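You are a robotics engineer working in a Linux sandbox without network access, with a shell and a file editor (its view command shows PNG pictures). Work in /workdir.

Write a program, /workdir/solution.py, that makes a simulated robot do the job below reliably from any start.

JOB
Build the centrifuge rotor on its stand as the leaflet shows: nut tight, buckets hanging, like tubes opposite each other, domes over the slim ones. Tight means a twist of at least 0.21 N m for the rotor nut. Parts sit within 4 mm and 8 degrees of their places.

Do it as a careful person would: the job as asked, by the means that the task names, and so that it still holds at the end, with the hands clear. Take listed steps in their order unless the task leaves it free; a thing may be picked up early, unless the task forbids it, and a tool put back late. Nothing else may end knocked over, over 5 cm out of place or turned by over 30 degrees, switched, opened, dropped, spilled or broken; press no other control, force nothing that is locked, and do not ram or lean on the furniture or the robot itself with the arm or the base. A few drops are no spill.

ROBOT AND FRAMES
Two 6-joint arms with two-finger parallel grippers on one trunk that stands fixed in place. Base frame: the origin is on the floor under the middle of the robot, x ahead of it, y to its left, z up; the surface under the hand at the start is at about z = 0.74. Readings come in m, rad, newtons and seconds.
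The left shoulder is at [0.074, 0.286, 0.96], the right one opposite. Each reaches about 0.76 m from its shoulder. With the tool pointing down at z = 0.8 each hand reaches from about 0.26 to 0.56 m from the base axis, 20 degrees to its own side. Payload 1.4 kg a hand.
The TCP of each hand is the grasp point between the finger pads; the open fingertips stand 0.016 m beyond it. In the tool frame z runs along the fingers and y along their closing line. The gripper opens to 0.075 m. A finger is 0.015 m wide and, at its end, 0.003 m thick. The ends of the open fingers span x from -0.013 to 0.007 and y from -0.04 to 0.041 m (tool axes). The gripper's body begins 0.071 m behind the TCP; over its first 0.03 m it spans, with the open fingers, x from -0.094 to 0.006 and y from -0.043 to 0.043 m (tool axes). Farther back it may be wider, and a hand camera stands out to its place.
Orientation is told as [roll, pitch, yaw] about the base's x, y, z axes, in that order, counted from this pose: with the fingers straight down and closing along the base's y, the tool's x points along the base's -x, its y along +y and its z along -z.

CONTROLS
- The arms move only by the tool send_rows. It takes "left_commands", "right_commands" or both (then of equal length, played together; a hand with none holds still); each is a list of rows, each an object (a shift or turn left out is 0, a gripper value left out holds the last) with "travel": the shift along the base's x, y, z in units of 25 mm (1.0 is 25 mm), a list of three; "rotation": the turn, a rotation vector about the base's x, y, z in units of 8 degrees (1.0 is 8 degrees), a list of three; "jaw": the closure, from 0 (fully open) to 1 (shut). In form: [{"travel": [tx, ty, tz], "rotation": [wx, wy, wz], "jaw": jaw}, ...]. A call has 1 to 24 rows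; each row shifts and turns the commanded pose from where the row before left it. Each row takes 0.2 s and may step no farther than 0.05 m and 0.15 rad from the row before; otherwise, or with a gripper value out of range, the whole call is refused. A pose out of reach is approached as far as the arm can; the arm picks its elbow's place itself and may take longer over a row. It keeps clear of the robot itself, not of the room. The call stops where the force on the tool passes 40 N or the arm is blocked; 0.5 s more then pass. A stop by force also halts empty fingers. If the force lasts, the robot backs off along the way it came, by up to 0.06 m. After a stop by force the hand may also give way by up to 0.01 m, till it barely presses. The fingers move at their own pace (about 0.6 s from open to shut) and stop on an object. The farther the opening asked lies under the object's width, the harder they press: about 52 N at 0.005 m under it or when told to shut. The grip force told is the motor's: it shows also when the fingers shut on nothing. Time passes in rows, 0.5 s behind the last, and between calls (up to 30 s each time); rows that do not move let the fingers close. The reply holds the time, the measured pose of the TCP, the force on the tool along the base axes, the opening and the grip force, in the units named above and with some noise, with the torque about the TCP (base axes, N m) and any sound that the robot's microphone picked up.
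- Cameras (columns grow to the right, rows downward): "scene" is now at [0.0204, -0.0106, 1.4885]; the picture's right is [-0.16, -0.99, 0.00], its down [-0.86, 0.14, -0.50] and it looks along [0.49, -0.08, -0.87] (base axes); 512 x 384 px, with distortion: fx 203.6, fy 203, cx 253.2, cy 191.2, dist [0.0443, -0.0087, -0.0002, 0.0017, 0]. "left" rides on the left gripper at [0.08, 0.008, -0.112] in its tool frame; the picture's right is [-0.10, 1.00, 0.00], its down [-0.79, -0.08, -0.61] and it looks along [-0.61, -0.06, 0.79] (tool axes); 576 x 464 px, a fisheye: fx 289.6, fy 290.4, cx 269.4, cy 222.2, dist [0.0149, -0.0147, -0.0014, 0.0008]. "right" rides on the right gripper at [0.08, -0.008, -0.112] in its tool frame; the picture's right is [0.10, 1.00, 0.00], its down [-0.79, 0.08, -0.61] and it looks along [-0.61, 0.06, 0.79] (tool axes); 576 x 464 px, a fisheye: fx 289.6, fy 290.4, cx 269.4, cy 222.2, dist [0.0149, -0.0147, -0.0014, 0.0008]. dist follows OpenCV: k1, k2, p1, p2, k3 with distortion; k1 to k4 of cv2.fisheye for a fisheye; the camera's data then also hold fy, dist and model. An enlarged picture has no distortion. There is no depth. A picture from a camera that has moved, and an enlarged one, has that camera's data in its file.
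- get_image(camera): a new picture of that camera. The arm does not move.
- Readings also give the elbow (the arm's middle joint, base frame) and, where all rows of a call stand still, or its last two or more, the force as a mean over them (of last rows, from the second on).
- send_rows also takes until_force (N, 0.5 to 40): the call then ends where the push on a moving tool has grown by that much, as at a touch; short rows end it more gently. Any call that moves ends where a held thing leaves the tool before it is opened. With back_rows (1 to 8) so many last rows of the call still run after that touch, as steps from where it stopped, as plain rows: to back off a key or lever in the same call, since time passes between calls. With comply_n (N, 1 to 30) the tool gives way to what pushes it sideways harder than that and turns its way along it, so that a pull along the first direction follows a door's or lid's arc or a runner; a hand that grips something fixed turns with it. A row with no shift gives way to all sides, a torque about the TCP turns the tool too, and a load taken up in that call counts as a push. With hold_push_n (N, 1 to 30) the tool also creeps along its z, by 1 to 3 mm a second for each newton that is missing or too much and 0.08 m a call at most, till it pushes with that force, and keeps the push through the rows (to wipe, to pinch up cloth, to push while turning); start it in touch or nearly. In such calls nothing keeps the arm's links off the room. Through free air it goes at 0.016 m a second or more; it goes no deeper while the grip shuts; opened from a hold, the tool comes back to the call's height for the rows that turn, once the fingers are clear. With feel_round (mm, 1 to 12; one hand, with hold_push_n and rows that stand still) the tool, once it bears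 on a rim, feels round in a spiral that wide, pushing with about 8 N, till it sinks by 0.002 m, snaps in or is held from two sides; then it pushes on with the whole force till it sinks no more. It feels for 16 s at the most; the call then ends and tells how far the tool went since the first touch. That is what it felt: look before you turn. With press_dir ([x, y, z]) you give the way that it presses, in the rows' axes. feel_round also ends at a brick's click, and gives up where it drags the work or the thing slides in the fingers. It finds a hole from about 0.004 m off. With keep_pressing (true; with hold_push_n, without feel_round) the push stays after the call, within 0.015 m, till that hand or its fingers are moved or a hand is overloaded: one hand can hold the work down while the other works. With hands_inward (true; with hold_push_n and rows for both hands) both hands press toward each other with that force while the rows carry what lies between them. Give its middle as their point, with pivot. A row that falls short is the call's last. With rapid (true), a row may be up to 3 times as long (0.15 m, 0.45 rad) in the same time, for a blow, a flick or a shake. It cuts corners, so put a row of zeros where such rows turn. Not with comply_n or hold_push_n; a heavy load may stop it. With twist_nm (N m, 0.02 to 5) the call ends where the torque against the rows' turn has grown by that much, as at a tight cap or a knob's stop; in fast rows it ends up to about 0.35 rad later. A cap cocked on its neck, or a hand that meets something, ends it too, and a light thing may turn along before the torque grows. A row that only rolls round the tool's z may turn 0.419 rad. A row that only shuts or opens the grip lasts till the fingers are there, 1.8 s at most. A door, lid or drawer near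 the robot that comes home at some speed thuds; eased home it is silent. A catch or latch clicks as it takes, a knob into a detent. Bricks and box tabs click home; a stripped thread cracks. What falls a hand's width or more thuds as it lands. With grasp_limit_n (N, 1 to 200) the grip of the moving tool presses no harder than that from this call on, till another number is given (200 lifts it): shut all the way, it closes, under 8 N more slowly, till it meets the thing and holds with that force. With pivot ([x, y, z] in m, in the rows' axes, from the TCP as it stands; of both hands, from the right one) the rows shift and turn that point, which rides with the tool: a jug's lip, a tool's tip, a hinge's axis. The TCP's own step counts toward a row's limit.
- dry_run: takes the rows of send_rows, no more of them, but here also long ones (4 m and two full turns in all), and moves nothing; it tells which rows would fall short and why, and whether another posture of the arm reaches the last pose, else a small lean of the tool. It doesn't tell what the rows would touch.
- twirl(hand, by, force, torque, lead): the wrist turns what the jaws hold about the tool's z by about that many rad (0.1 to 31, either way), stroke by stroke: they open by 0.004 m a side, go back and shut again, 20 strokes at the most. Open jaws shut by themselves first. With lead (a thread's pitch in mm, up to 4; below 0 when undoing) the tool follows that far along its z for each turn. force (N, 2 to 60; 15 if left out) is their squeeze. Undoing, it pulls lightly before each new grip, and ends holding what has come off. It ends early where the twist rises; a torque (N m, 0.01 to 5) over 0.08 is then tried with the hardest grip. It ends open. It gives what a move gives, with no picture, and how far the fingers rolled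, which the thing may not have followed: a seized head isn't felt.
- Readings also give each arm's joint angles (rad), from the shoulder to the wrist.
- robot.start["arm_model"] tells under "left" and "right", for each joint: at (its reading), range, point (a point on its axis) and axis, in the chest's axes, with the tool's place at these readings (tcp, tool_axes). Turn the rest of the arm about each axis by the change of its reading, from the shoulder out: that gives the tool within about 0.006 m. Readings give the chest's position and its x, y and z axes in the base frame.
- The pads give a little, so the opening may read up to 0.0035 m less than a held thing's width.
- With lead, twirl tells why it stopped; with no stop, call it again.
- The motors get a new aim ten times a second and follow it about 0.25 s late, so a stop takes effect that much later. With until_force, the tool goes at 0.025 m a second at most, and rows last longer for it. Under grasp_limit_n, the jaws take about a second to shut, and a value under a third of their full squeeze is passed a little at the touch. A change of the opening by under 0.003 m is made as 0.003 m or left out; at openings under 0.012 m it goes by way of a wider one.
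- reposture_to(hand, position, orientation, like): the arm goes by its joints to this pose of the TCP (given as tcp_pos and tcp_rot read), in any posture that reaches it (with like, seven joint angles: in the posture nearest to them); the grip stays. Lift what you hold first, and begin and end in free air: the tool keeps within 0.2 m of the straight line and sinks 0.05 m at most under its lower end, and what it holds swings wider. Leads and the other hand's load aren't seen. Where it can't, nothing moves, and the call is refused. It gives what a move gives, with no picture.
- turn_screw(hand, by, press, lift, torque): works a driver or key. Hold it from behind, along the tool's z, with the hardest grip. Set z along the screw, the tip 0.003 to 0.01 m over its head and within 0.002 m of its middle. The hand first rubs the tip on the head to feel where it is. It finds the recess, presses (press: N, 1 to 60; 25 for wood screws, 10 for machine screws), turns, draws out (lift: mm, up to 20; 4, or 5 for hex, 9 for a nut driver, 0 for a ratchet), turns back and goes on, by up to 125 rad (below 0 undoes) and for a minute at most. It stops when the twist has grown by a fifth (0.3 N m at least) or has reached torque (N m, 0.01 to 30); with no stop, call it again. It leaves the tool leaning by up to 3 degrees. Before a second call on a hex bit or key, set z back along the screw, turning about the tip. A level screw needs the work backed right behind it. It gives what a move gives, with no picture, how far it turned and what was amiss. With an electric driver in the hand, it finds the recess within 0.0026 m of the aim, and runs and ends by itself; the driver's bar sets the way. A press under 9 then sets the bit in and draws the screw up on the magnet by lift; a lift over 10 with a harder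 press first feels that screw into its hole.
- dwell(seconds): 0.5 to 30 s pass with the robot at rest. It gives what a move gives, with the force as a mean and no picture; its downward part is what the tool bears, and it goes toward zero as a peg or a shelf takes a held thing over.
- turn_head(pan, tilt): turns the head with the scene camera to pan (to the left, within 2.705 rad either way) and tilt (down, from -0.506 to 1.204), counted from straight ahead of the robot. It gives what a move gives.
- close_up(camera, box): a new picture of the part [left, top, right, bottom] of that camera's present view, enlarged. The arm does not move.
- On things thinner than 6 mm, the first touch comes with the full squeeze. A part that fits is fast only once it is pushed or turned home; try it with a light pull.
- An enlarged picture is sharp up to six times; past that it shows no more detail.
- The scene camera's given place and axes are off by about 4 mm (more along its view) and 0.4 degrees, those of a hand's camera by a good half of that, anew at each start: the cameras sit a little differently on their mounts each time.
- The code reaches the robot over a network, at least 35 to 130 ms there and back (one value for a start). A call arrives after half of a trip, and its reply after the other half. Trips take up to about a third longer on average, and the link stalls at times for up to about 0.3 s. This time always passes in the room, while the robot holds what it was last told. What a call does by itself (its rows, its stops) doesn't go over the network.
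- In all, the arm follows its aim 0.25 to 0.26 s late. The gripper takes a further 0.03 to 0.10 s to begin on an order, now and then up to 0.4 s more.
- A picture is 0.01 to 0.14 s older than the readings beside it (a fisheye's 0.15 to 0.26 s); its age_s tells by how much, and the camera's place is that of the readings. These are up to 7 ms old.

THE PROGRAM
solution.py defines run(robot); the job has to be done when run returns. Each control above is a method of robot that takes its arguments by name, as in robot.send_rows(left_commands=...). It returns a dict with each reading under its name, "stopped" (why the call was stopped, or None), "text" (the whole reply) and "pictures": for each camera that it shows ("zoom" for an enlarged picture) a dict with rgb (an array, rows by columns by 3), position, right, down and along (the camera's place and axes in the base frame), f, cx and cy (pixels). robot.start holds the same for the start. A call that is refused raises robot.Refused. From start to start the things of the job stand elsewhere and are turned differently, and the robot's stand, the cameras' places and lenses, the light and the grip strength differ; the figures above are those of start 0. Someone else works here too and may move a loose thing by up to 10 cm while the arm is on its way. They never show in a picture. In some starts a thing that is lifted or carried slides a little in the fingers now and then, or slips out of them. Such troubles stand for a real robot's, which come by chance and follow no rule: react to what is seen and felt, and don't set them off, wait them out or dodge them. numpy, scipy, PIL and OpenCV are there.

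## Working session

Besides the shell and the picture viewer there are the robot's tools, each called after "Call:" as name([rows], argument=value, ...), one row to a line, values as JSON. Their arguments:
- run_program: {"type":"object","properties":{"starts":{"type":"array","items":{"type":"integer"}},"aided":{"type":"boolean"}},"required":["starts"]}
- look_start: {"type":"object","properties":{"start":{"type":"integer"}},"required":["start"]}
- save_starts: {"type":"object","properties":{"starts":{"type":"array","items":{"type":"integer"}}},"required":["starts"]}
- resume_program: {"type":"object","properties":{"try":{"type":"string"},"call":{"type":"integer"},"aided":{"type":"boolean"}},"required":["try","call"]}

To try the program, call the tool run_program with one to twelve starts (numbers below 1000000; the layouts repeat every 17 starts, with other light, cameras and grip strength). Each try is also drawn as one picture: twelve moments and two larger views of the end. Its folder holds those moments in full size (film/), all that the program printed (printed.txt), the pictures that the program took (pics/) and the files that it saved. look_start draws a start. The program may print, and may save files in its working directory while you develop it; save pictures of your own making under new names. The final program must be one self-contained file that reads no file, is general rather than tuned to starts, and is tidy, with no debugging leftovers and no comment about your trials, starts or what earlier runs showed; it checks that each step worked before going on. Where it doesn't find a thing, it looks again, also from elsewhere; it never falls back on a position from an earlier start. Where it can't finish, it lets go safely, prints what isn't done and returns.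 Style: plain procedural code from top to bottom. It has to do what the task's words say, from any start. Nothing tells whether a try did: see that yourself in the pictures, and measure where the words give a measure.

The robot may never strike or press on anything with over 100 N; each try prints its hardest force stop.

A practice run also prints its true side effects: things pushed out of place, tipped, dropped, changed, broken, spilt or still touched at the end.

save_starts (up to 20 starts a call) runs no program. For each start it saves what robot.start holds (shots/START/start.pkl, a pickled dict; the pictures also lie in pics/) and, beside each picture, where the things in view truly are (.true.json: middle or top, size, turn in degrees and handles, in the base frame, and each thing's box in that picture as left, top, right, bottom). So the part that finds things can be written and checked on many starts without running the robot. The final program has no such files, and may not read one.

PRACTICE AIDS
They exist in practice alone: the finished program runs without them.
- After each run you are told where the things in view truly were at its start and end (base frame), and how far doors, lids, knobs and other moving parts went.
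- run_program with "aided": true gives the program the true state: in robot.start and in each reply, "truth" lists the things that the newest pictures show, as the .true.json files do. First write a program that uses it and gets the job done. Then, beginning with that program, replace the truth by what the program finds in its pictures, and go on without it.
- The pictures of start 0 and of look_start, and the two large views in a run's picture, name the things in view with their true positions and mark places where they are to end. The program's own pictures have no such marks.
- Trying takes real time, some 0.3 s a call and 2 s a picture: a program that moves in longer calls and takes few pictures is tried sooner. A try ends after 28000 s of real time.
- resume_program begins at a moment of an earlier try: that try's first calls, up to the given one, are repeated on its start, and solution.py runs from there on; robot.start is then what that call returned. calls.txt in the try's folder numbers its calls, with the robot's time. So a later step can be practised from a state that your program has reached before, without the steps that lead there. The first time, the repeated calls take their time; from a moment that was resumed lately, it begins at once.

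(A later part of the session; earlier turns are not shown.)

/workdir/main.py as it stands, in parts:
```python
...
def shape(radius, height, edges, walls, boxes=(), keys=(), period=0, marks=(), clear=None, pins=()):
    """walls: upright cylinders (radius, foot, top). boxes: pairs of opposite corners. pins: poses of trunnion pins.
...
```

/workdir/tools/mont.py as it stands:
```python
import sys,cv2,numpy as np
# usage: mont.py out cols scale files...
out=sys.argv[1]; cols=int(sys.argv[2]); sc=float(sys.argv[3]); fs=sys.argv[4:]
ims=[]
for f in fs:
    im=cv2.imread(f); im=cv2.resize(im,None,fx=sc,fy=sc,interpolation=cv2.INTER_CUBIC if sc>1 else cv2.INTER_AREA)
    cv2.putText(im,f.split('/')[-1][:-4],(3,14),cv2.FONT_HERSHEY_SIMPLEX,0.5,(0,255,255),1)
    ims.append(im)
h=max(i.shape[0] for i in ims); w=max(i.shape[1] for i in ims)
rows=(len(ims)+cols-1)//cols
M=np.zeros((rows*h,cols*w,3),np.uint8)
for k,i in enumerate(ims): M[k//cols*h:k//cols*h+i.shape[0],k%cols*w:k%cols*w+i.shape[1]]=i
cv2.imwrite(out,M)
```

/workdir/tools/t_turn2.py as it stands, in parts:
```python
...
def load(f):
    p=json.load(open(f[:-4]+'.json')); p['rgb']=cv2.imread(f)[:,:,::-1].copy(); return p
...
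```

View /workdir/view/a.png

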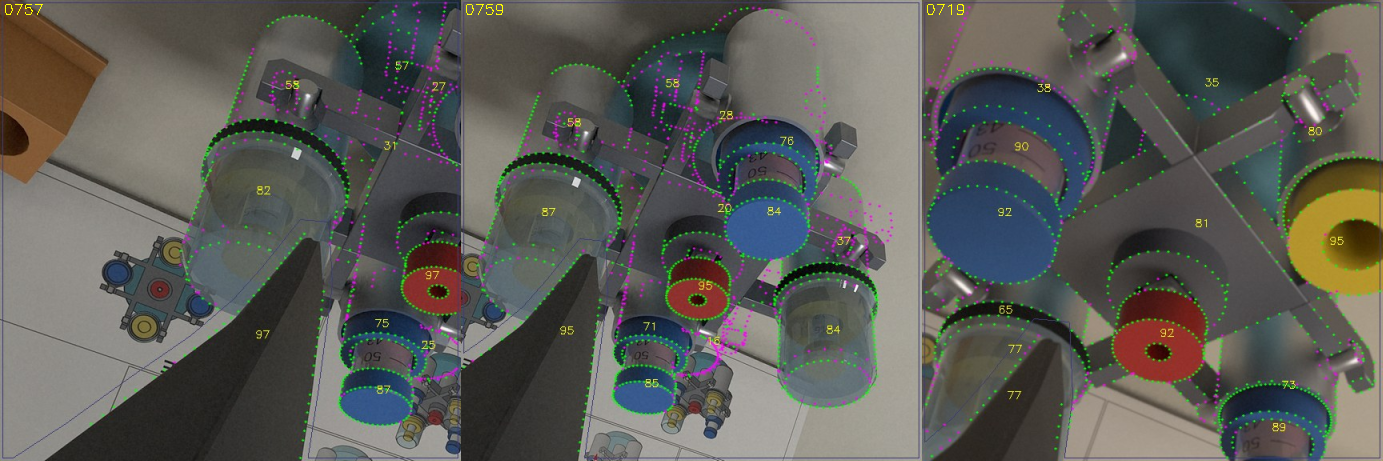

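```bash
cd /workdir/runs; grep -n -E "^==|^####|   yoke  |   stand  " 028_start9/log.txt | cut -c1-170 | sed -n 20,90p; cd ../tools; python - <<'E'
import pickle,glob
d='/workdir/runs/028_start9'; last=None
for k in sorted(int(f.split('/')[-1][:-4]) for f in glob.glob(d+'/lk/*.pkl')):
    for q in pickle.load(open(d+'/lk/%d.pkl'%k,'rb'))[3] or []:
        if q['name']=='rotor stand' and (q['centre'],q['yaw'])!=last: last=(q['centre'],q['yaw']); print(k,last)
E
```

```text
122:   yoke           est [495.3 -61.0 840.0] lean[0.1 -0.0] yaw 108.3 | ([0.495, -0.053, 0.84], -70.0, 0, [0.825, 0.855])
123:#### hang_buckets
124:== take c90 left bucket score1.15 tilt48 take-55 put-45 seat [518.8 -132.2 769.7] axis [0.0 0.0 1.0]
139:== take -> True
140:== set_in c104 left bucket score1.15 tilt48 take-55 put-45 seat [519.2 -132.3 769.5] axis [0.0 0.0 1.0]
169:== set_in -> True
172:   yoke           est [495.5 -61.0 840.0] lean[0.1 -0.0] yaw 108.3 | ([0.495, -0.053, 0.84], -69.0, 0, [0.825, 0.855])
173:== take c128 left bucket score1.10 tilt48 take30 put-10 seat [566.7 -37.4 769.7] axis [0.0 0.0 1.0]
187:== take -> True
188:== set_in c141 left bucket score1.10 tilt48 take30 put-10 seat [566.7 -37.4 769.7] axis [0.0 0.0 1.0]
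216:== set_in -> True
219:   yoke           est [496.0 -60.6 840.1] lean[0.1 -0.0] yaw 108.4 | ([0.495, -0.053, 0.84], -69.0, 1, [0.823, 0.857])
220:== take c164 left bucket score1.34 tilt31 take0 put-60 seat [424.8 -84.2 769.8] axis [0.0 0.0 1.0]
230:== take -> True
231:== set_in c173 left bucket score1.34 tilt31 take0 put-60 seat [424.6 -84.2 769.8] axis [0.0 0.0 1.0]
256:== set_in -> True
259:   yoke           est [496.3 -60.9 839.8] lean[0.1 -0.0] yaw 108.5 | ([0.495, -0.053, 0.84], -69.0, 0, [0.825, 0.855])
260:== take c194 left bucket score1.34 tilt23 take-35 put-15 seat [472.5 10.3 769.5] axis [0.0 0.0 1.0]
273:== take -> True
274:== set_in c206 left bucket score1.34 tilt23 take-35 put-15 seat [472.3 10.3 769.5] axis [0.0 0.0 1.0]
298:== set_in -> True
301:   yoke           est [496.1 -60.7 839.9] lean[0.1 -0.0] yaw 108.4 | ([0.495, -0.053, 0.84], -69.0, 0, [0.825, 0.855])
302:#### insert_adapters
303:== take c226 right blue adapter score1.27 tilt43 take15 put25 seat [566.8 -37.5 774.8] axis [0.0 0.0 1.0]
314:== take -> True
315:== set_in c236 right blue adapter score1.27 tilt43 take15 put25 seat [566.2 -38.9 774.0] axis [0.0 0.0 1.0]
338:== set_in -> True
342:== take c255 right yellow adapter score1.34 tilt31 take-10 put35 seat [472.3 9.7 774.5] axis [0.0 0.0 1.0]
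351:== take -> True
352:== set_in c263 right yellow adapter score1.34 tilt31 take-10 put35 seat [472.3 9.6 774.5] axis [0.0 0.0 1.0]
380:== set_in -> True
384:== take c286 right yellow adapter score1.37 tilt27 take0 put20 seat [519.5 -132.9 775.1] axis [0.0 0.0 1.0]
397:== take -> True
398:== set_in c298 right yellow adapter score1.37 tilt27 take0 put20 seat [518.9 -133.3 775.0] axis [0.0 0.0 1.0]
401:== DROP yellow adapter row 8 of 15
404:== set_in -> False
423:== take c317 right blue adapter score1.39 tilt23 take-25 put30 seat [425.1 -84.8 775.0] axis [0.0 0.0 1.0]
436:== take -> True
437:== set_in c329 right blue adapter score1.39 tilt23 take-25 put30 seat [425.1 -84.8 775.0] axis [0.0 0.0 1.0]
466:== set_in -> True
472:== take c355 right yellow adapter score0.11 tilt114 take0 put0 LYING seat [313.5 -392.6 761.2] axis [0.7 0.7 0.0]
483:== take -> True
484:== set_in c365 right yellow adapter score0.11 tilt114 take0 put0 seat [313.4 -392.5 761.2] axis [0.7 0.7 0.0]
506:== set_in -> False
509:   stand          est [496.0 -60.6 805.6] lean[0.0 0.1] yaw 19.0 | ([0.495, -0.053, 0.804], -69.0, 0, [0.74, 0.869])
513:== take c387 right yellow adapter score0.13 tilt114 take0 put0 LYING seat [313.5 -392.6 761.2] axis [0.7 0.7 0.0]
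517:== take -> False
520:== take c392 right yellow adapter score-0.24 tilt74 take-180 put-180 LYING seat [536.6 -243.0 761.2] axis [-1.0 -0.3 0.0]
528:== take -> False
531:== take c401 right yellow adapter score0.01 tilt114 take0 put0 LYING seat [313.6 -392.2 761.2] axis [0.7 0.7 0.0]
544:== take -> True
545:== set_in c413 right yellow adapter score0.01 tilt114 take0 put0 seat [313.6 -392.2 761.2] axis [0.7 0.7 0.0]
548:== set_in -> False
551:   stand          est [495.9 -60.6 805.5] lean[0.0 0.1] yaw 19.1 | ([0.495, -0.053, 0.804], -69.0, 0, [0.74, 0.869])
560:== take c423 right yellow adapter score-0.13 tilt114 take0 put0 LYING seat [313.6 -392.5 761.2] axis [0.7 0.7 0.0]
567:== take -> False
576:== take c437 right yellow adapter score-0.16 tilt114 take0 put0 LYING seat [313.6 -392.6 761.2] axis [0.7 0.7 0.0]
590:== take -> False
599:== take c458 right yellow adapter score-0.20 tilt114 take0 put0 LYING seat [313.5 -392.5 761.2] axis [0.7 0.7 0.0]
609:== take -> True
610:== set_in c467 right yellow adapter score-0.20 tilt114 take0 put0 seat [313.5 -392.7 761.2] axis [0.7 0.7 0.0]
638:== set_in -> False
641:   stand          est [492.1 -64.7 804.7] lean[0.0 0.1] yaw 19.3 | ([0.489, -0.059, 0.804], -80.0, 0, [0.74, 0.869])
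644:== take c492 right yellow adapter score1.00 tilt65 take0 put0 LYING seat [336.9 -413.9 740.0] axis [0.0 0.0 1.0]
653:== take -> True
654:== set_in c500 right yellow adapter score1.00 tilt65 take0 put0 seat [336.7 -413.7 740.0] axis [0.0 0.0 1.0]
684:== set_in -> True
687:   stand          est [490.1 -67.6 804.1] lean[0.0 0.1] yaw 19.3 | ([0.489, -0.059, 0.804], -80.0, 0, [0.74, 0.869])
688:== take c524 right yellow adapter score1.37 tilt27 take-25 put20 seat [515.9 -133.8 774.9] axis [0.0 0.0 1.0]
697:== take -> True
698:== set_in c532 right yellow adapter score1.37 tilt27 take-25 put20 seat [515.9 -133.8 774.9] axis [0.0 0.0 1.0]
3 ([0.495, -0.053, 0.804], -69.0)
453 ([0.489, -0.059, 0.804], -80.0)
```

```bash
cd /workdir/runs; sed -n 466,640p 028_start9/log.txt | cut -c1-215
```

```text
== set_in -> True
   OFF blue adapter [0.3 0.1 0.2] match 0.9436619718309859
   blue adapter   est [425.1 -84.8 822.9] lean[-0.1 0.2] yaw 54.7 | ([0.424, -0.078, 0.822], -41.0, 0, [0.775, 0.87])
   bucket         est [424.7 -84.9 814.1] lean[0.1 -0.0] yaw 18.6 | ([0.424, -0.079, 0.814], -159.0, 0, [0.77, 0.858])
  c354 t537 r n9 d[113.6 -97.4 -17.9] r[-1.0 0.5 -15.8] -> [528.7 -188.0 903.0] F[-1.1 0.1 -0.4] T[0.00 0.01 -0.02] w75.0  
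L355 r f713 corr[-0.2 1.4 0.3 0.2 0.0 0.3] yo11:76 wi12:86 bu18:91 ye24:88
== take c355 right yellow adapter score0.11 tilt114 take0 put0 LYING seat [313.5 -392.6 761.2] axis [0.7 0.7 0.0]
  c356 t543 r n7 d[76.1 19.5 -16.2] r[-0.1 -0.4 -0.2] -> [605.5 -169.5 885.2] F[-1.0 -0.8 0.0] T[0.05 -0.03 0.05] w58.3  
L357 r f289 corr[1.3 -1.1 1.7 0.1 0.0 0.0] bl3:88 yo11:80 wi12:89 sl13:89 bu17:78 bu18:92 nu20:89 ye25:98
  c358 t546 r n7 d[-4.1 2.1 -73.8] r[0.2 0.3 0.3] -> [605.7 -168.6 815.5] F[1.1 0.1 0.6] T[-0.02 -0.03 0.00] w58.3  
L359 r f451 corr[-0.9 -0.8 -0.6 0.1 -0.0 0.0] bu18:92 ye25:86
  c360 t548 r n5 d[-2.0 1.7 -38.8] r[0.0 0.2 0.3] -> [602.4 -169.1 775.2] F[0.9 -0.4 -0.2] T[-0.01 -0.01 -0.02] w58.3  
L361 r f395 corr[-0.4 0.1 -0.0 0.1 -0.0 0.1] bu18:80 ye25:84
  c362 t550 r n4 d[1.0 1.2 -1.1] r[0.0 -0.2 0.2] -> [602.5 -168.7 772.9] F[1.2 0.6 0.1] T[0.01 0.02 0.00] w58.3  
  c363 t551 r n4 d[0.5 0.9 1.2] r[-0.0 0.1 0.0] -> [602.4 -167.6 772.8] F[-0.4 -0.9 0.0] T[-0.01 0.01 -0.02] w58.3  
  c364 t553 r n4 d[0.6 -0.2 1.3] r[-0.0 0.1 -0.0] -> [602.1 -168.0 773.7] F[-2.7 -0.2 -0.6] T[-0.02 -0.02 -0.03] w58.3  
  c365 t554 r n1 d[0.0 0.0 0.0] r[0.0 0.0 0.0] -> [602.6 -167.7 773.9] F[-3.3 -1.7 -0.1] T[0.03 -0.04 0.00] w41.4  
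== take -> True
== set_in c365 right yellow adapter score0.11 tilt114 take0 put0 seat [313.4 -392.5 761.2] axis [0.7 0.7 0.0]
  c366 t556 r n8 d[-0.1 -0.2 136.5] r[0.0 -0.0 0.0] -> [601.4 -167.4 893.0] F[0.0 0.0 -0.2] T[0.00 -0.05 -0.06] w41.4  right hand out of reach, approached as far as the arm can: row 5 (row 5: the arm can't take that
  c367 t556 r n4 d[-0.0 -0.0 17.9] r[0.0 -0.0 0.0] -> [598.8 -167.8 890.2] F[-0.6 0.1 -1.3] T[0.03 -0.01 0.00] w41.4  right hand out of reach, approached as far as the arm can: row 1 (row 1: the arm can't take that 
  c368 t557 r n4 d[-0.0 -0.0 19.7] r[0.0 -0.0 0.0] -> [597.4 -168.4 888.9] F[-0.1 0.2 -1.2] T[-0.02 -0.01 0.00] w41.4  right hand out of reach, approached as far as the arm can: row 1 (row 1: the arm can't take that
  c369 t558 r n4 d[-0.0 -0.0 20.4] r[0.0 -0.0 0.0] -> [595.4 -168.7 894.1] F[-0.5 0.0 -1.7] T[0.00 -0.06 -0.02] w41.4  right hand out of reach, approached as far as the arm can: row 1 (row 1: the arm can't take that
  c370 t559 r n4 d[-0.0 -0.0 15.6] r[0.0 -0.0 0.0] -> [593.0 -170.4 901.0] F[0.0 -0.6 -1.2] T[0.03 -0.07 0.00] w41.4  right hand out of reach, approached as far as the arm can: row 1 (row 1: the arm can't take that 
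  c371 t559 r n5 d[9.5 3.1 9.5] r[-0.0 -0.9 0.1] -> [595.6 -168.0 904.2] F[-1.3 -1.1 0.1] T[0.02 -0.03 0.04] w41.4  right hand out of reach, approached as far as the arm can: row 1 (row 1: the arm can't take that po
  c372 t561 r n4 d[6.8 0.6 -10.0] r[-0.2 -0.0 -0.1] -> [599.7 -168.5 893.5] F[1.0 0.6 -1.6] T[0.05 -0.07 0.00] w41.4  
  c373 t562 r n4 d[2.8 1.0 0.7] r[-0.2 -0.1 0.0] -> [599.7 -168.5 893.5] F[0.6 0.0 0.0] T[0.01 -0.07 0.00] w41.4  right hand out of reach, approached as far as the arm can: row 1 (row 1: the arm can't take that pose
L374 r f355 corr[1.4 1.5 1.1 0.2 0.0 0.1] bl3:100 yo11:56 wi12:92 bu17:72 bu18:48 ye25:83
     held yellow adapter at [571.6 -176.3 881.6] lean[55.5 14.4] yaw14.7 inhand[-10.1 -1.6 18.3 113.3 0.2] ([0.574, -0.166, 0.882], -74.0, 90)
  c375 t564 r n9 d[2.1 -0.6 -107.9] r[-0.4 0.0 -0.6] -> [602.0 -166.6 788.3] F[-0.5 0.2 -0.6] T[0.02 -0.01 0.03] w41.4  
  c376 t566 r n4 d[0.9 -1.2 -1.8] r[-0.1 -0.1 -0.1] -> [601.3 -167.8 785.8] F[0.6 -0.1 -1.6] T[0.03 -0.01 -0.04] w41.4  
  c377 t567 r n4 d[1.6 0.0 0.8] r[0.2 -0.2 0.1] -> [601.7 -167.6 785.1] F[-1.6 -0.5 -1.1] T[0.01 -0.01 0.01] w41.4  
  c378 t569 r n4 d[1.2 -0.2 1.5] r[0.1 -0.2 -0.0] -> [603.4 -167.9 783.7] F[-0.7 -0.4 -1.6] T[0.03 0.00 0.00] w41.4  
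L379 r f390 corr[-0.4 -0.3 -0.1 -0.1 0.1 0.1] bu18:93 ye25:84
     held yellow adapter at [573.4 -177.4 770.8] lean[55.6 14.0] yaw13.9 inhand[-10.1 -1.5 18.3 113.3 0.4] ([0.574, -0.167, 0.77], -74.0, 90)
  c380 t571 r n5 d[-0.0 0.4 -8.1] r[0.0 0.1 -0.2] -> [604.9 -167.5 781.0] F[0.3 0.0 -1.2] T[0.03 -0.03 0.00] w41.4  
  c381 t572 r n4 d[-2.0 -0.4 -6.5] r[-0.1 0.6 -0.1] -> [603.1 -167.8 775.2] F[-0.7 -0.7 -1.0] T[0.00 -0.02 -0.04] w41.4  
  c382 t573 r n1 d[0.0 0.0 0.0] r[0.0 0.0 0.0] -> [604.2 -167.4 776.0] F[-1.8 -0.3 0.2] T[0.06 0.00 0.02] w57.4  
  c383 t575 r n6 d[-0.0 -0.1 40.0] r[-0.0 0.0 -0.0] -> [601.5 -167.1 806.2] F[-1.0 0.2 -0.9] T[-0.02 -0.04 0.00] w57.4  
L384 r f441 corr[-0.1 0.4 -0.9 0.0 -0.0 -0.0] bu18:97 ye25:81
== set_in -> False
   OFF yellow adapter [288.5 1.5 30.9] match 0.8130841121495327
   yellow adapter est [574.3 -179.4 762.4] lean[55.6 14.0] yaw 13.8 | ([0.575, -0.17, 0.761], -74.0, 90, [0.737, 0.786])
   stand          est [496.0 -60.6 805.6] lean[0.0 0.1] yaw 19.0 | ([0.495, -0.053, 0.804], -69.0, 0, [0.74, 0.869])
  c385 t576 r n6 d[-0.4 -0.2 80.0] r[0.0 -0.0 0.0] -> [607.4 -166.5 881.6] F[-1.5 -0.6 -0.3] T[0.02 -0.03 -0.02] w57.4  right hand out of reach, approached as far as the arm can: row 3 (row 3: the arm can't take tha
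  c386 t578 r n7 d[-77.7 -26.6 14.2] r[-0.4 1.3 0.3] -> [521.4 -191.4 884.2] F[0.5 0.2 -0.4] T[0.00 -0.01 -0.01] w75.0  
L387 r f754 corr[0.7 0.9 -0.2 -0.0 0.0 0.1] fi1:97 yo11:80 bu18:92 ye25:87
== take c387 right yellow adapter score0.13 tilt114 take0 put0 LYING seat [313.5 -392.6 761.2] axis [0.7 0.7 0.0]
  c388 t583 r n4 d[0.0 -0.0 12.9] r[-0.0 0.0 -0.0] -> [523.6 -189.6 898.3] F[0.2 1.0 0.0] T[0.06 -0.01 -0.01] w75.0  
  c389 t584 r n7 d[81.6 19.5 2.9] r[0.8 -2.4 0.5] -> [604.7 -173.2 914.0] F[-1.8 0.3 0.6] T[-0.01 -0.04 0.01] w58.3  right hand out of reach, approached as far as the arm can: row 4 (row 4: the arm can't take that p
L390 r f289 corr[1.3 0.8 5.1 0.2 -0.6 0.3] bl3:91 yo11:58 wi12:93 sl13:90 bu17:74 bu18:75 nu20:85 ye26:96
== take -> False
  c391 t587 r n7 d[-77.7 -22.0 -23.1] r[-0.9 3.4 -0.5] -> [526.1 -192.8 881.0] F[2.3 1.6 -1.9] T[-0.03 0.00 -0.03] w75.0  
L392 r f729 corr[0.1 -0.8 -1.6 -0.0 0.0 -0.0] fi1:95 yo11:36 bu18:90 ye26:84
== take c392 right yellow adapter score-0.24 tilt74 take-180 put-180 LYING seat [536.6 -243.0 761.2] axis [-1.0 -0.3 0.0]
  c393 t591 r n4 d[0.0 -0.0 17.9] r[-0.0 0.0 -0.0] -> [525.0 -193.6 897.5] F[-0.3 0.0 -1.0] T[-0.02 -0.04 0.00] w75.0  
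  c394 t592 r n6 d[56.5 17.1 3.1] r[-0.8 4.4 0.4] -> [573.5 -182.3 911.1] F[0.7 1.0 0.1] T[-0.01 -0.01 -0.02] w60.0  right hand out of reach, approached as far as the arm can: row 3 (row 3: the arm can't take that p
L395 r f289 corr[-0.8 0.3 -5.8 -0.1 0.7 -0.0] bl3:5 ye6:7 wi10:14 yo11:24 wi12:33 sl13:25 bu15:48 bu17:14 bu18:21 nu20:11 ye27:49
L396 r f288 corr[-0.7 -0.2 0.4 -0.0 0.1 -0.0] wi10:90 wi12:80 sl13:77 sl14:90
L397 r f523 corr[0.1 -0.1 0.0 -0.0 0.1 0.0] wi12:93 sl13:89 ye27:84
L398 r f279 corr[0.0 0.0 -0.0 0.0 -0.0 0.0] wi10:89 wi12:84 sl13:76 sl14:87
L399 r f289 corr[-0.4 0.4 0.1 -0.0 -0.1 0.1] bl3:84 ye6:88 wi10:85 yo11:38 wi12:82 sl13:84 bu15:25 bu17:70 bu18:82 nu20:90 ye27:74
== take -> False
  c400 t597 r n6 d[-41.5 -10.7 -9.3] r[1.2 -5.3 -0.4] -> [522.9 -191.5 882.6] F[-1.1 -0.7 -1.7] T[-0.01 -0.02 0.03] w75.0  
L401 r f748 corr[-0.2 -0.7 -0.3 -0.0 0.1 -0.1] fi1:95 yo11:41 bu18:98 ye27:72
== take c401 right yellow adapter score0.01 tilt114 take0 put0 LYING seat [313.6 -392.2 761.2] axis [0.7 0.7 0.0]
  c402 t602 r n4 d[0.0 -0.0 14.3] r[0.0 0.0 -0.0] -> [529.6 -190.3 903.0] F[0.6 0.4 0.1] T[0.00 0.04 -0.02] w75.0  
  c403 t604 r n7 d[73.9 20.1 -2.5] r[0.3 -1.8 0.2] -> [606.3 -172.1 915.5] F[-0.1 0.2 1.3] T[-0.02 -0.04 0.01] w57.0  
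L404 r f289 corr[1.3 -0.5 2.0 0.1 0.0 0.0] bl3:91 yo11:51 wi12:90 sl13:87 bu17:75 bu18:87 nu20:77 ye28:91
  c405 t607 r n9 d[-5.0 1.6 -104.3] r[-0.4 2.4 0.5] -> [602.7 -171.3 806.7] F[0.5 -0.9 0.5] T[0.00 0.02 -0.01] w57.0  
L406 r f439 corr[-1.1 -0.7 -0.9 0.0 -0.0 -0.0] yo11:70 bu18:88 ye28:82
  c407 t609 r n5 d[1.5 1.2 -29.9] r[0.4 -1.0 0.3] -> [602.4 -171.7 772.8] F[0.7 0.7 1.4] T[-0.01 -0.01 0.02] w57.0  
L408 r f392 corr[0.1 -0.1 0.3 -0.0 0.1 -0.0] bu18:96 ye28:79
  c409 t611 r n4 d[0.6 0.9 0.9] r[0.4 -0.6 0.0] -> [601.6 -172.0 769.6] F[0.3 0.5 -0.1] T[0.00 0.02 0.00] w57.0  
  c410 t612 r n4 d[1.4 1.1 4.5] r[0.3 -0.5 0.1] -> [602.3 -171.2 771.7] F[0.5 0.6 -0.2] T[-0.03 -0.02 0.01] w57.0  
  c411 t614 r n4 d[0.7 0.2 2.3] r[-0.2 -0.3 -0.1] -> [603.7 -169.9 775.0] F[1.7 0.7 0.4] T[0.00 0.00 0.00] w57.0  
  c412 t615 r n4 d[-0.6 -1.1 -1.0] r[-0.1 0.3 -0.1] -> [602.7 -171.2 773.6] F[1.8 0.4 -0.9] T[-0.01 0.00 -0.02] w57.0  
  c413 t616 r n1 d[0.0 0.0 0.0] r[0.0 0.0 0.0] -> [602.4 -171.3 774.1] F[-1.3 0.0 0.3] T[0.06 -0.06 -0.04] w41.3  
== take -> True
== set_in c413 right yellow adapter score0.01 tilt114 take0 put0 seat [313.6 -392.2 761.2] axis [0.7 0.7 0.0]
  c414 t619 r n8 d[-0.6 -0.4 135.5] r[-0.0 0.0 -0.0] -> [601.4 -170.5 881.5] F[2.0 0.9 -0.3] T[0.00 0.00 -0.02] w0.0 stopped in row 4 (right hand): the held thing left the tool; the commanded pose is now the measure
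  c415 t620 r n1 d[0.0 0.0 0.0] r[0.0 0.0 0.0] -> [601.3 -170.4 883.0] F[1.7 0.2 0.4] T[0.00 0.02 0.01] w57.6  
== set_in -> False
   OFF yellow adapter [286.7 110.0 30.6] match None
   yellow adapter est [572.4 -179.1 870.9] lean[-52.2 -0.5] yaw -0.1 | ([0.575, -0.17, 0.761], -74.0, 90, [0.737, 0.786])
   stand          est [495.9 -60.6 805.5] lean[0.0 0.1] yaw 19.1 | ([0.495, -0.053, 0.804], -69.0, 0, [0.74, 0.869])
  c416 t621 r n4 d[-0.2 -0.1 17.0] r[-0.0 0.0 -0.0] -> [603.1 -170.2 905.3] F[1.5 0.2 0.4] T[-0.01 0.00 0.01] w57.6  
  c417 t625 r n14 d[-288.5 -117.9 134.4] r[-2.2 11.1 -14.8] -> [309.7 -279.1 1035.0] F[0.4 -0.3 0.6] T[0.00 0.00 -0.02] w74.6  
L418 r f1444 corr[0.9 0.4 0.9 0.1 -0.0 0.1] fi1:97 bl3:100 bl4:91 yo11:42 bu16:76 bu17:86 bu18:80 nu20:98
L419 r f289 corr[0.5 0.3 0.1 -0.0 -0.0 0.2] fi1:91 st2:67 bl3:76 bl4:92 ye6:82 do7:73 do8:74 wi10:75 yo11:50 wi12:79 sl13:77 bu15:67 bu16:61 bu17:55 bu18:70 nu20:79
L420 r f1115 corr[0.0 -0.2 -0.1 -0.0 0.0 -0.0] fi1:94 st2:72 do8:76 yo11:48 wi12:86 bu18:76
L421 r f289 corr[-0.1 0.0 0.2 0.0 -0.0 0.1] fi1:89 st2:67 bl3:76 bl4:91 ye6:83 do7:75 do8:68 wi10:77 yo11:50 wi12:80 sl13:77 bu15:65 bu16:65 bu17:62 bu18:74 nu20:79 ye30:87
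  c422 t632 r n14 d[203.0 90.4 -139.6] r[1.6 -9.6 15.1] -> [515.2 -196.1 898.8] F[-1.1 -0.1 0.3] T[-0.02 -0.01 -0.03] w74.6  
L423 r f728 corr[-0.3 -0.8 -0.0 -0.1 0.1 -0.2] fi1:90 yo11:72 bu18:90 ye30:88
== take c423 right yellow adapter score-0.13 tilt114 take0 put0 LYING seat [313.6 -392.5 761.2] axis [0.7 0.7 0.0]
  c424 t637 r n7 d[78.0 28.0 1.8] r[0.4 -1.2 1.6] -> [595.9 -169.8 896.1] F[0.6 0.3 -0.9] T[0.02 -0.01 0.00] w56.9  
L425 r f289 corr[-1.7 -0.0 -0.4 0.1 0.1 -0.0] bl3:84 yo11:29 wi12:86 sl13:88 bu17:66 bu18:87 nu20:90 ye31:98
  c426 t640 r n8 d[-1.6 -0.5 -82.6] r[0.4 -0.2 0.5] -> [592.8 -170.7 816.4] F[-0.7 0.3 -0.4] T[-0.02 0.00 -0.01] w56.9  
L427 r f457 corr[0.3 0.6 0.5 0.0 0.0 -0.0] bu18:96 ye31:83
  c428 t642 r n6 d[-1.1 -0.6 -41.0] r[0.1 0.4 0.1] -> [600.7 -168.0 787.1] F[0.9 -0.6 1.1] T[0.02 0.18 -0.11] w56.9  
  c429 t644 r n7 d[-0.1 -0.1 67.3] r[0.0 -0.0 -0.0] -> [589.2 -170.1 834.6] F[-0.1 -0.4 -0.2] T[-0.03 -0.02 -0.02] w56.9  
== take -> False
  c430 t646 r n6 d[-0.2 -0.1 61.8] r[-0.0 0.0 -0.0] -> [587.8 -170.8 902.2] F[-0.9 0.0 -0.4] T[-0.08 -0.01 -0.02] w56.9  
  c431 t650 r n15 d[-273.8 -117.0 137.2] r[-2.2 9.9 -17.2] -> [314.4 -278.9 1041.7] F[1.6 -0.3 0.1] T[-0.01 0.00 -0.02] w74.9  
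L432 r f1443 corr[0.5 0.0 0.7 0.0 0.0 0.0] fi1:95 st2:77 bl3:96 bl4:95 yo11:45 bu16:72 bu17:86 bu18:81 nu20:96
L433 r f289 corr[0.4 0.3 0.3 -0.0 -0.0 0.1] fi1:93 st2:59 bl3:83 bl4:94 ye6:85 do7:72 do8:70 wi10:77 yo11:46 wi12:80 sl13:76 bu15:66 bu16:67 bu17:73 bu18:71 nu20:82
L434 r f1101 corr[0.1 -0.2 -0.2 -0.0 0.0 -0.0] fi1:90 st2:76 do8:83 yo11:47 wi12:85 bu16:50 bu18:75
L435 r f289 corr[-0.1 0.1 0.2 0.0 -0.0 0.0] fi1:91 st2:63 bl3:83 bl4:94 ye6:86 do7:71 do8:73 wi10:81 yo11:47 wi12:83 sl13:72 bu15:70 bu16:67 bu17:77 bu18:74 nu20:76 ye33:80
  c436 t657 r n14 d[198.6 90.1 -146.0] r[1.4 -9.1 15.0] -> [514.3 -198.4 896.4] F[-1.6 -1.6 0.0] T[-0.02 -0.02 -0.01] w74.9  
L437 r f729 corr[0.1 -1.2 -0.5 0.0 0.0 -0.1] fi1:95 yo11:83 bu18:85 ye33:91
== take c437 right yellow adapter score-0.16 tilt114 take0 put0 LYING seat [313.6 -392.6 761.2] axis [0.7 0.7 0.0]
  c438 t663 r n7 d[78.1 31.0 4.5] r[0.4 -0.9 2.2] -> [594.7 -171.0 904.6] F[-1.7 -0.7 -0.9] T[-0.03 -0.01 -0.01] w57.4  
L439 r f289 corr[-1.9 0.0 -0.3 0.1 0.1 0.0] bl3:87 yo11:22 wi12:85 sl13:85 bu15:68 bu17:70 bu18:87 nu20:87 ye34:100
  c440 t666 r n8 d[-0.8 0.5 -91.3] r[0.0 0.3 0.4] -> [593.2 -166.4 812.9] F[0.6 0.0 1.6] T[-0.01 0.00 -0.01] w57.4  
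L441 r f445 corr[0.2 0.4 0.0 0.0 0.1 -0.0] bu18:92 ye34:82
  c442 t668 r n5 d[-1.7 -4.5 -37.2] r[-0.0 0.3 -0.2] -> [600.8 -166.5 785.9] F[1.0 1.0 1.9] T[-0.01 0.14 -0.06] w57.4  
L443 r f368 corr[-0.1 1.0 0.6 0.0 0.0 0.0] bu18:90 ye34:84
  c444 t670 r n4 d[-9.0 -6.0 -13.0] r[-0.6 2.4 -0.1] -> [599.3 -168.7 776.5] F[2.5 1.7 2.5] T[0.00 0.21 -0.14] w57.5  
  c445 t671 r n4 d[-7.7 -2.9 -2.9] r[-0.9 1.5 0.3] -> [598.8 -168.7 775.6] F[4.4 1.4 1.8] T[-0.01 0.25 -0.19] w57.5  
  c446 t672 r n4 d[-7.2 -2.8 -2.0] r[-1.0 1.6 0.3] -> [597.8 -169.1 775.0] F[2.7 2.2 2.7] T[-0.04 0.30 -0.25] w57.5  
  c447 t674 r n4 d[-6.2 -2.4 -1.4] r[-0.7 1.3 0.4] -> [596.9 -169.8 774.9] F[4.0 2.2 1.9] T[-0.05 0.32 -0.31] w57.5  
  c448 t675 r n4 d[-5.3 -1.7 -1.2] r[-0.4 1.1 0.4] -> [596.8 -170.1 775.0] F[6.2 3.3 2.3] T[-0.03 0.42 -0.35] w57.5  
  c449 t676 r n4 d[-5.2 -1.4 -1.3] r[-0.3 1.2 0.5] -> [596.7 -170.3 775.0] F[7.4 3.2 2.1] T[-0.04 0.44 -0.44] w57.5  
  c450 t678 r n7 d[-0.1 -0.1 67.3] r[0.0 -0.0 0.0] -> [562.8 -186.3 816.9] F[2.5 0.8 -0.2] T[-0.02 0.03 -0.12] w57.4  
== take -> False
  c451 t680 r n6 d[-0.2 -0.2 80.5] r[-0.0 0.0 -0.0] -> [550.0 -188.7 898.2] F[-1.1 -0.5 -0.3] T[0.00 0.02 -0.02] w57.4  
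  c452 t684 r n15 d[-236.3 -98.1 141.4] r[1.1 -0.2 -18.8] -> [310.9 -276.5 1039.3] F[0.9 1.4 0.9] T[-0.02 -0.02 0.00] w75.0  
L453 r f1456 corr[1.1 1.4 1.6 0.3 -0.1 0.0] fi1:100 st2:58 bl3:7 bl4:24 yo11:33 bu16:32 bu17:35 bu18:21 nu20:91
L454 r f289 corr[0.2 -1.0 -1.2 0.1 -0.0 -0.1] fi1:85 st2:70 bl3:5 bl4:59 ye6:21 do7:67 do8:78 wi10:82 yo11:19 wi12:81 sl13:76 bu15:9 bu16:17 bu17:6 bu18:22 nu20:79
L455 r f1105 corr[0.0 0.2 0.3 -0.1 0.1 -0.1] fi1:96 st2:62 do7:82 do8:78 yo11:26 wi12:83 bu16:16 bu18:24
L456 r f289 corr[-0.2 0.1 -0.1 -0.0 -0.1 0.0] fi1:85 st2:63 bl3:5 bl4:59 ye6:20 do7:67 do8:78 wi10:79 yo11:20 wi12:80 sl13:76 bu15:15 bu16:20 bu17:12 bu18:29 nu20:74 ye36:83
  c457 t691 r n14 d[198.7 90.3 -143.1] r[1.0 -8.9 14.8] -> [509.8 -193.3 895.0] F[-2.2 -0.1 -0.9] T[0.00 -0.06 -0.04] w75.0  
L458 r f733 corr[-0.0 -1.0 0.2 -0.1 0.0 -0.0] fi1:96 yo11:29 bu18:24 ye36:76
== take c458 right yellow adapter score-0.20 tilt114 take0 put0 LYING seat [313.5 -392.5 761.2] axis [0.7 0.7 0.0]
  c459 t697 r n7 d[80.6 28.8 1.8] r[0.5 -1.0 2.0] -> [595.4 -166.4 900.6] F[0.3 -0.2 -0.1] T[-0.01 0.02 -0.01] w57.1  
L460 r f289 corr[0.4 0.2 -0.5 -0.0 0.1 -0.0] bl3:5 yo11:15 wi12:83 sl13:86 bu15:11 bu17:16 bu18:16 nu20:88 ye37:98
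  c461 t700 r n8 d[-5.3 -1.4 -85.7] r[0.2 0.6 0.5] -> [587.7 -167.4 814.0] F[0.0 0.7 0.4] T[0.01 -0.02 -0.02] w57.1  
L462 r f455 corr[-0.3 0.3 0.7 0.0 0.0 0.1] bu18:32 ye37:87
  c463 t702 r n5 d[3.1 -0.7 -37.7] r[0.1 -0.1 -0.0] -> [591.5 -167.4 778.3] F[0.0 -0.7 0.9] T[0.00 0.00 -0.03] w57.1  
L464 r f387 corr[-0.4 0.4 0.6 0.0 0.1 0.1] bu18:28 ye37:85
  c465 t704 r n4 d[-0.4 -1.6 -3.9] r[0.2 -0.1 -0.2] -> [591.4 -168.2 776.3] F[0.1 0.3 -0.1] T[0.02 0.01 0.00] w57.1  
  c466 t705 r n4 d[-0.8 -0.3 -1.3] r[-0.2 0.1 -0.2] -> [590.4 -168.4 774.5] F[0.6 -0.3 0.0] T[0.00 -0.03 0.01] w57.1  
  c467 t706 r n1 d[0.0 0.0 0.0] r[0.0 0.0 0.0] -> [589.5 -167.4 772.9] F[-4.4 -1.0 1.3] T[-0.01 0.00 0.02] w41.7  
== take -> True
== set_in c467 right yellow adapter score-0.20 tilt114 take0 put0 seat [313.5 -392.7 761.2] axis [0.7 0.7 0.0]
  c468 t709 r n8 d[-0.4 -0.3 133.8] r[0.0 -0.0 -0.0] -> [583.2 -169.2 891.9] F[-0.6 0.2 -1.7] T[0.00 -0.06 -0.03] w41.7  
  c469 t710 r n4 d[6.2 1.9 14.7] r[0.4 -1.7 0.0] -> [591.0 -167.8 911.3] F[-1.0 0.0 -0.8] T[0.01 -0.04 0.00] w41.7  
  c470 t715 r n21 d[-218.5 -172.6 -112.2] r[0.7 -0.5 28.4] -> [371.8 -335.8 807.5] F[0.1 -0.1 -0.6] T[0.06 0.00 -0.01] w41.7  
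  c471 t716 r n4 d[-5.6 -0.4 -10.5] r[-0.0 0.4 0.4] -> [364.2 -335.7 795.4] F[0.1 0.5 -0.7] T[-0.01 0.01 -0.03] w41.7  
L472 r f388 corr[-0.1 -1.2 -0.1 -0.0 0.0 0.0] st2:52 do7:73 do8:79 ye37:84
     held yellow adapter at [344.2 -359.8 784.7] lean[39.8 41.3] yaw45.9 inhand[-11.1 -1.6 16.5 114.5 0.0] ([0.353, -0.356, 0.782], -42.0, 89)
  c473 t718 r n4 d[2.3 0.9 -12.0] r[-0.5 0.0 -1.1] -> [365.9 -336.5 784.6] F[-0.1 -0.4 -1.2] T[0.02 0.00 0.00] w41.7  
L474 r f387 corr[-0.2 -0.7 -0.4 -0.1 0.1 -0.0] do7:72 do8:82 ye37:82
     held yellow adapter at [345.4 -359.8 773.8] lean[40.4 40.7] yaw44.9 inhand[-11.1 -1.6 16.5 114.4 0.0] ([0.354, -0.357, 0.772], -43.0, 90)
  c475 t720 r n4 d[0.7 1.2 -3.8] r[-0.2 -0.0 -0.2] -> [367.0 -336.0 780.2] F[-0.3 0.0 -0.4] T[0.04 -0.05 0.03] w41.7  
L476 r f382 corr[0.1 -0.2 0.0 -0.0 0.0 0.1] do7:66 do8:80 ye37:86
     held yellow adapter at [346.7 -358.8 769.5] lean[40.6 40.4] yaw44.3 inhand[-11.1 -1.6 16.5 114.4 -0.0] ([0.355, -0.356, 0.767], -44.0, 89)
  c477 t722 r n5 d[-0.7 0.3 -8.6] r[-0.3 0.3 0.2] -> [366.5 -335.5 774.1] F[-0.2 -0.4 2.2] T[-0.05 0.14 0.00] w41.7  
  c478 t724 r n4 d[-0.0 0.0 -2.4] r[0.0 0.0 -0.0] -> [366.6 -335.5 773.6] F[-0.5 -0.7 3.2] T[0.01 0.06 -0.02] w41.7  
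  c479 t725 r n4 d[-0.0 0.0 -1.9] r[0.0 0.0 -0.0] -> [366.6 -335.7 773.3] F[-1.2 -1.0 6.0] T[0.05 0.03 0.04] w41.7  
  c480 t726 r n4 d[-0.0 0.0 -1.6] r[0.0 0.0 -0.0] -> [366.8 -335.7 773.2] F[-3.6 -0.3 7.6] T[-0.03 0.07 0.00] w41.7  
  c481 t728 r n4 d[-0.0 0.0 -1.5] r[0.0 0.0 -0.0] -> [366.8 -335.9 773.2] F[-1.4 -0.1 7.5] T[0.01 0.08 0.02] w41.7  
  c482 t729 r n4 d[-0.0 0.0 -1.5] r[0.0 0.0 -0.0] -> [367.4 -335.8 773.2] F[-2.7 -0.3 9.8] T[-0.02 0.08 0.02] w41.7  
  c483 t731 r n4 d[-0.0 0.0 -1.5] r[0.0 0.0 -0.0] -> [367.5 -335.8 773.1] F[-2.9 -0.9 11.1] T[-0.02 0.12 0.05] w41.7  
  c484 t732 r n4 d[0.0 -0.0 4.0] r[-0.0 -0.0 0.0] -> [367.7 -335.6 773.3] F[-2.7 -1.5 6.6] T[0.06 -0.04 0.03] w41.7  
L485 r f378 corr[-0.0 -0.3 0.2 -0.0 0.0 -0.0] do7:69 do8:88 ye37:79
     held yellow adapter at [347.3 -358.5 763.4] lean[40.7 40.3] yaw44.2 inhand[-11.1 -1.6 16.6 114.8 0.1] ([0.356, -0.356, 0.761], -44.0, 90)
  c486 t734 r n1 d[0.0 0.0 0.0] r[0.0 0.0 0.0] -> [368.0 -336.1 773.9] F[-0.6 -1.3 0.2] T[0.03 -0.01 -0.01] w57.7  
  c487 t736 r n6 d[0.2 0.0 40.2] r[-0.0 -0.0 0.0] -> [365.0 -334.7 802.8] F[-0.3 0.0 -0.6] T[0.00 -0.05 -0.01] w57.7  
L488 r f431 corr[1.2 -1.5 -0.2 -0.1 -0.0 0.3] st2:53 do7:84 do8:86 bu18:30 ye37:86
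  c489 t738 r n5 d[0.2 0.0 30.2] r[-0.0 -0.0 0.0] -> [368.3 -336.5 832.8] F[1.1 -1.0 -1.1] T[-0.01 -0.01 0.02] w57.7  
L490 r f492 corr[-0.4 0.0 0.2 -0.1 0.0 0.0] do7:89 do8:78 ye37:80
== set_in -> False
   OFF yellow adapter [4.5 3.0 0.3] match 0.8080808080808081
   yellow adapter est [345.3 -356.7 763.7] lean[40.5 40.6] yaw 44.6 | ([0.352, -0.352, 0.761], -44.0, 90, [0.732, 0.791])
```

```bash
cd /workdir/tools; python - <<'E'
import pickle,glob,numpy as np
for d in sorted(glob.glob('/workdir/runs/02[5-8]_*')):
    last=None; out=[]
    for k in sorted(int(f.split('/')[-1][:-4]) for f in glob.glob(d+'/lk/*.pkl'))[::3]:
        for q in pickle.load(open(d+'/lk/%d.pkl'%k,'rb'))[3] or []:
            if q['name']=='rotor stand':
                v=np.r_[np.array(q['centre'][:2])*1e3,q['yaw']]
                if last is None: last=v
                if abs(v-last).max()>2.5: out.append((k,(v-last).round().tolist())); last=v
    print(d[14:],out)
E
```

```text
025_start4 []
026_start0 []
026_start11 []
026_start13 []
026_start2 []
026_start3 []
026_start5 []
026_start6 []
026_start9 []
027_start100 []
027_start101 []
027_start102 []
027_start103 []
027_start104 []
027_start105 []
027_start106 []
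027_start107 []
027_start108 []
027_start109 []
027_start110 []
027_start111 []
028_start0 []
028_start1 []
028_start10 []
028_start11 []
028_start2 []
028_start3 []
028_start4 []
028_start5 []
028_start6 []
028_start7 []
028_start8 []
028_start9 [(454, [-6.0, -6.0, -11.0])]
```

```bash
cd /workdir; python - <<'E'
import cv2
im=cv2.imread('runs/028_start11/film.png'); print(im.shape); h=im.shape[0]
cv2.imwrite('view/a.png',im[int(h*.55):])
E
python tools/mont.py view/b.png 3 0.8 runs/028_start11/ov/006[4-9].jpg runs/028_start11/ov/007[0-3].jpg | tail -1
```

```text
(1000, 1280, 3)
```

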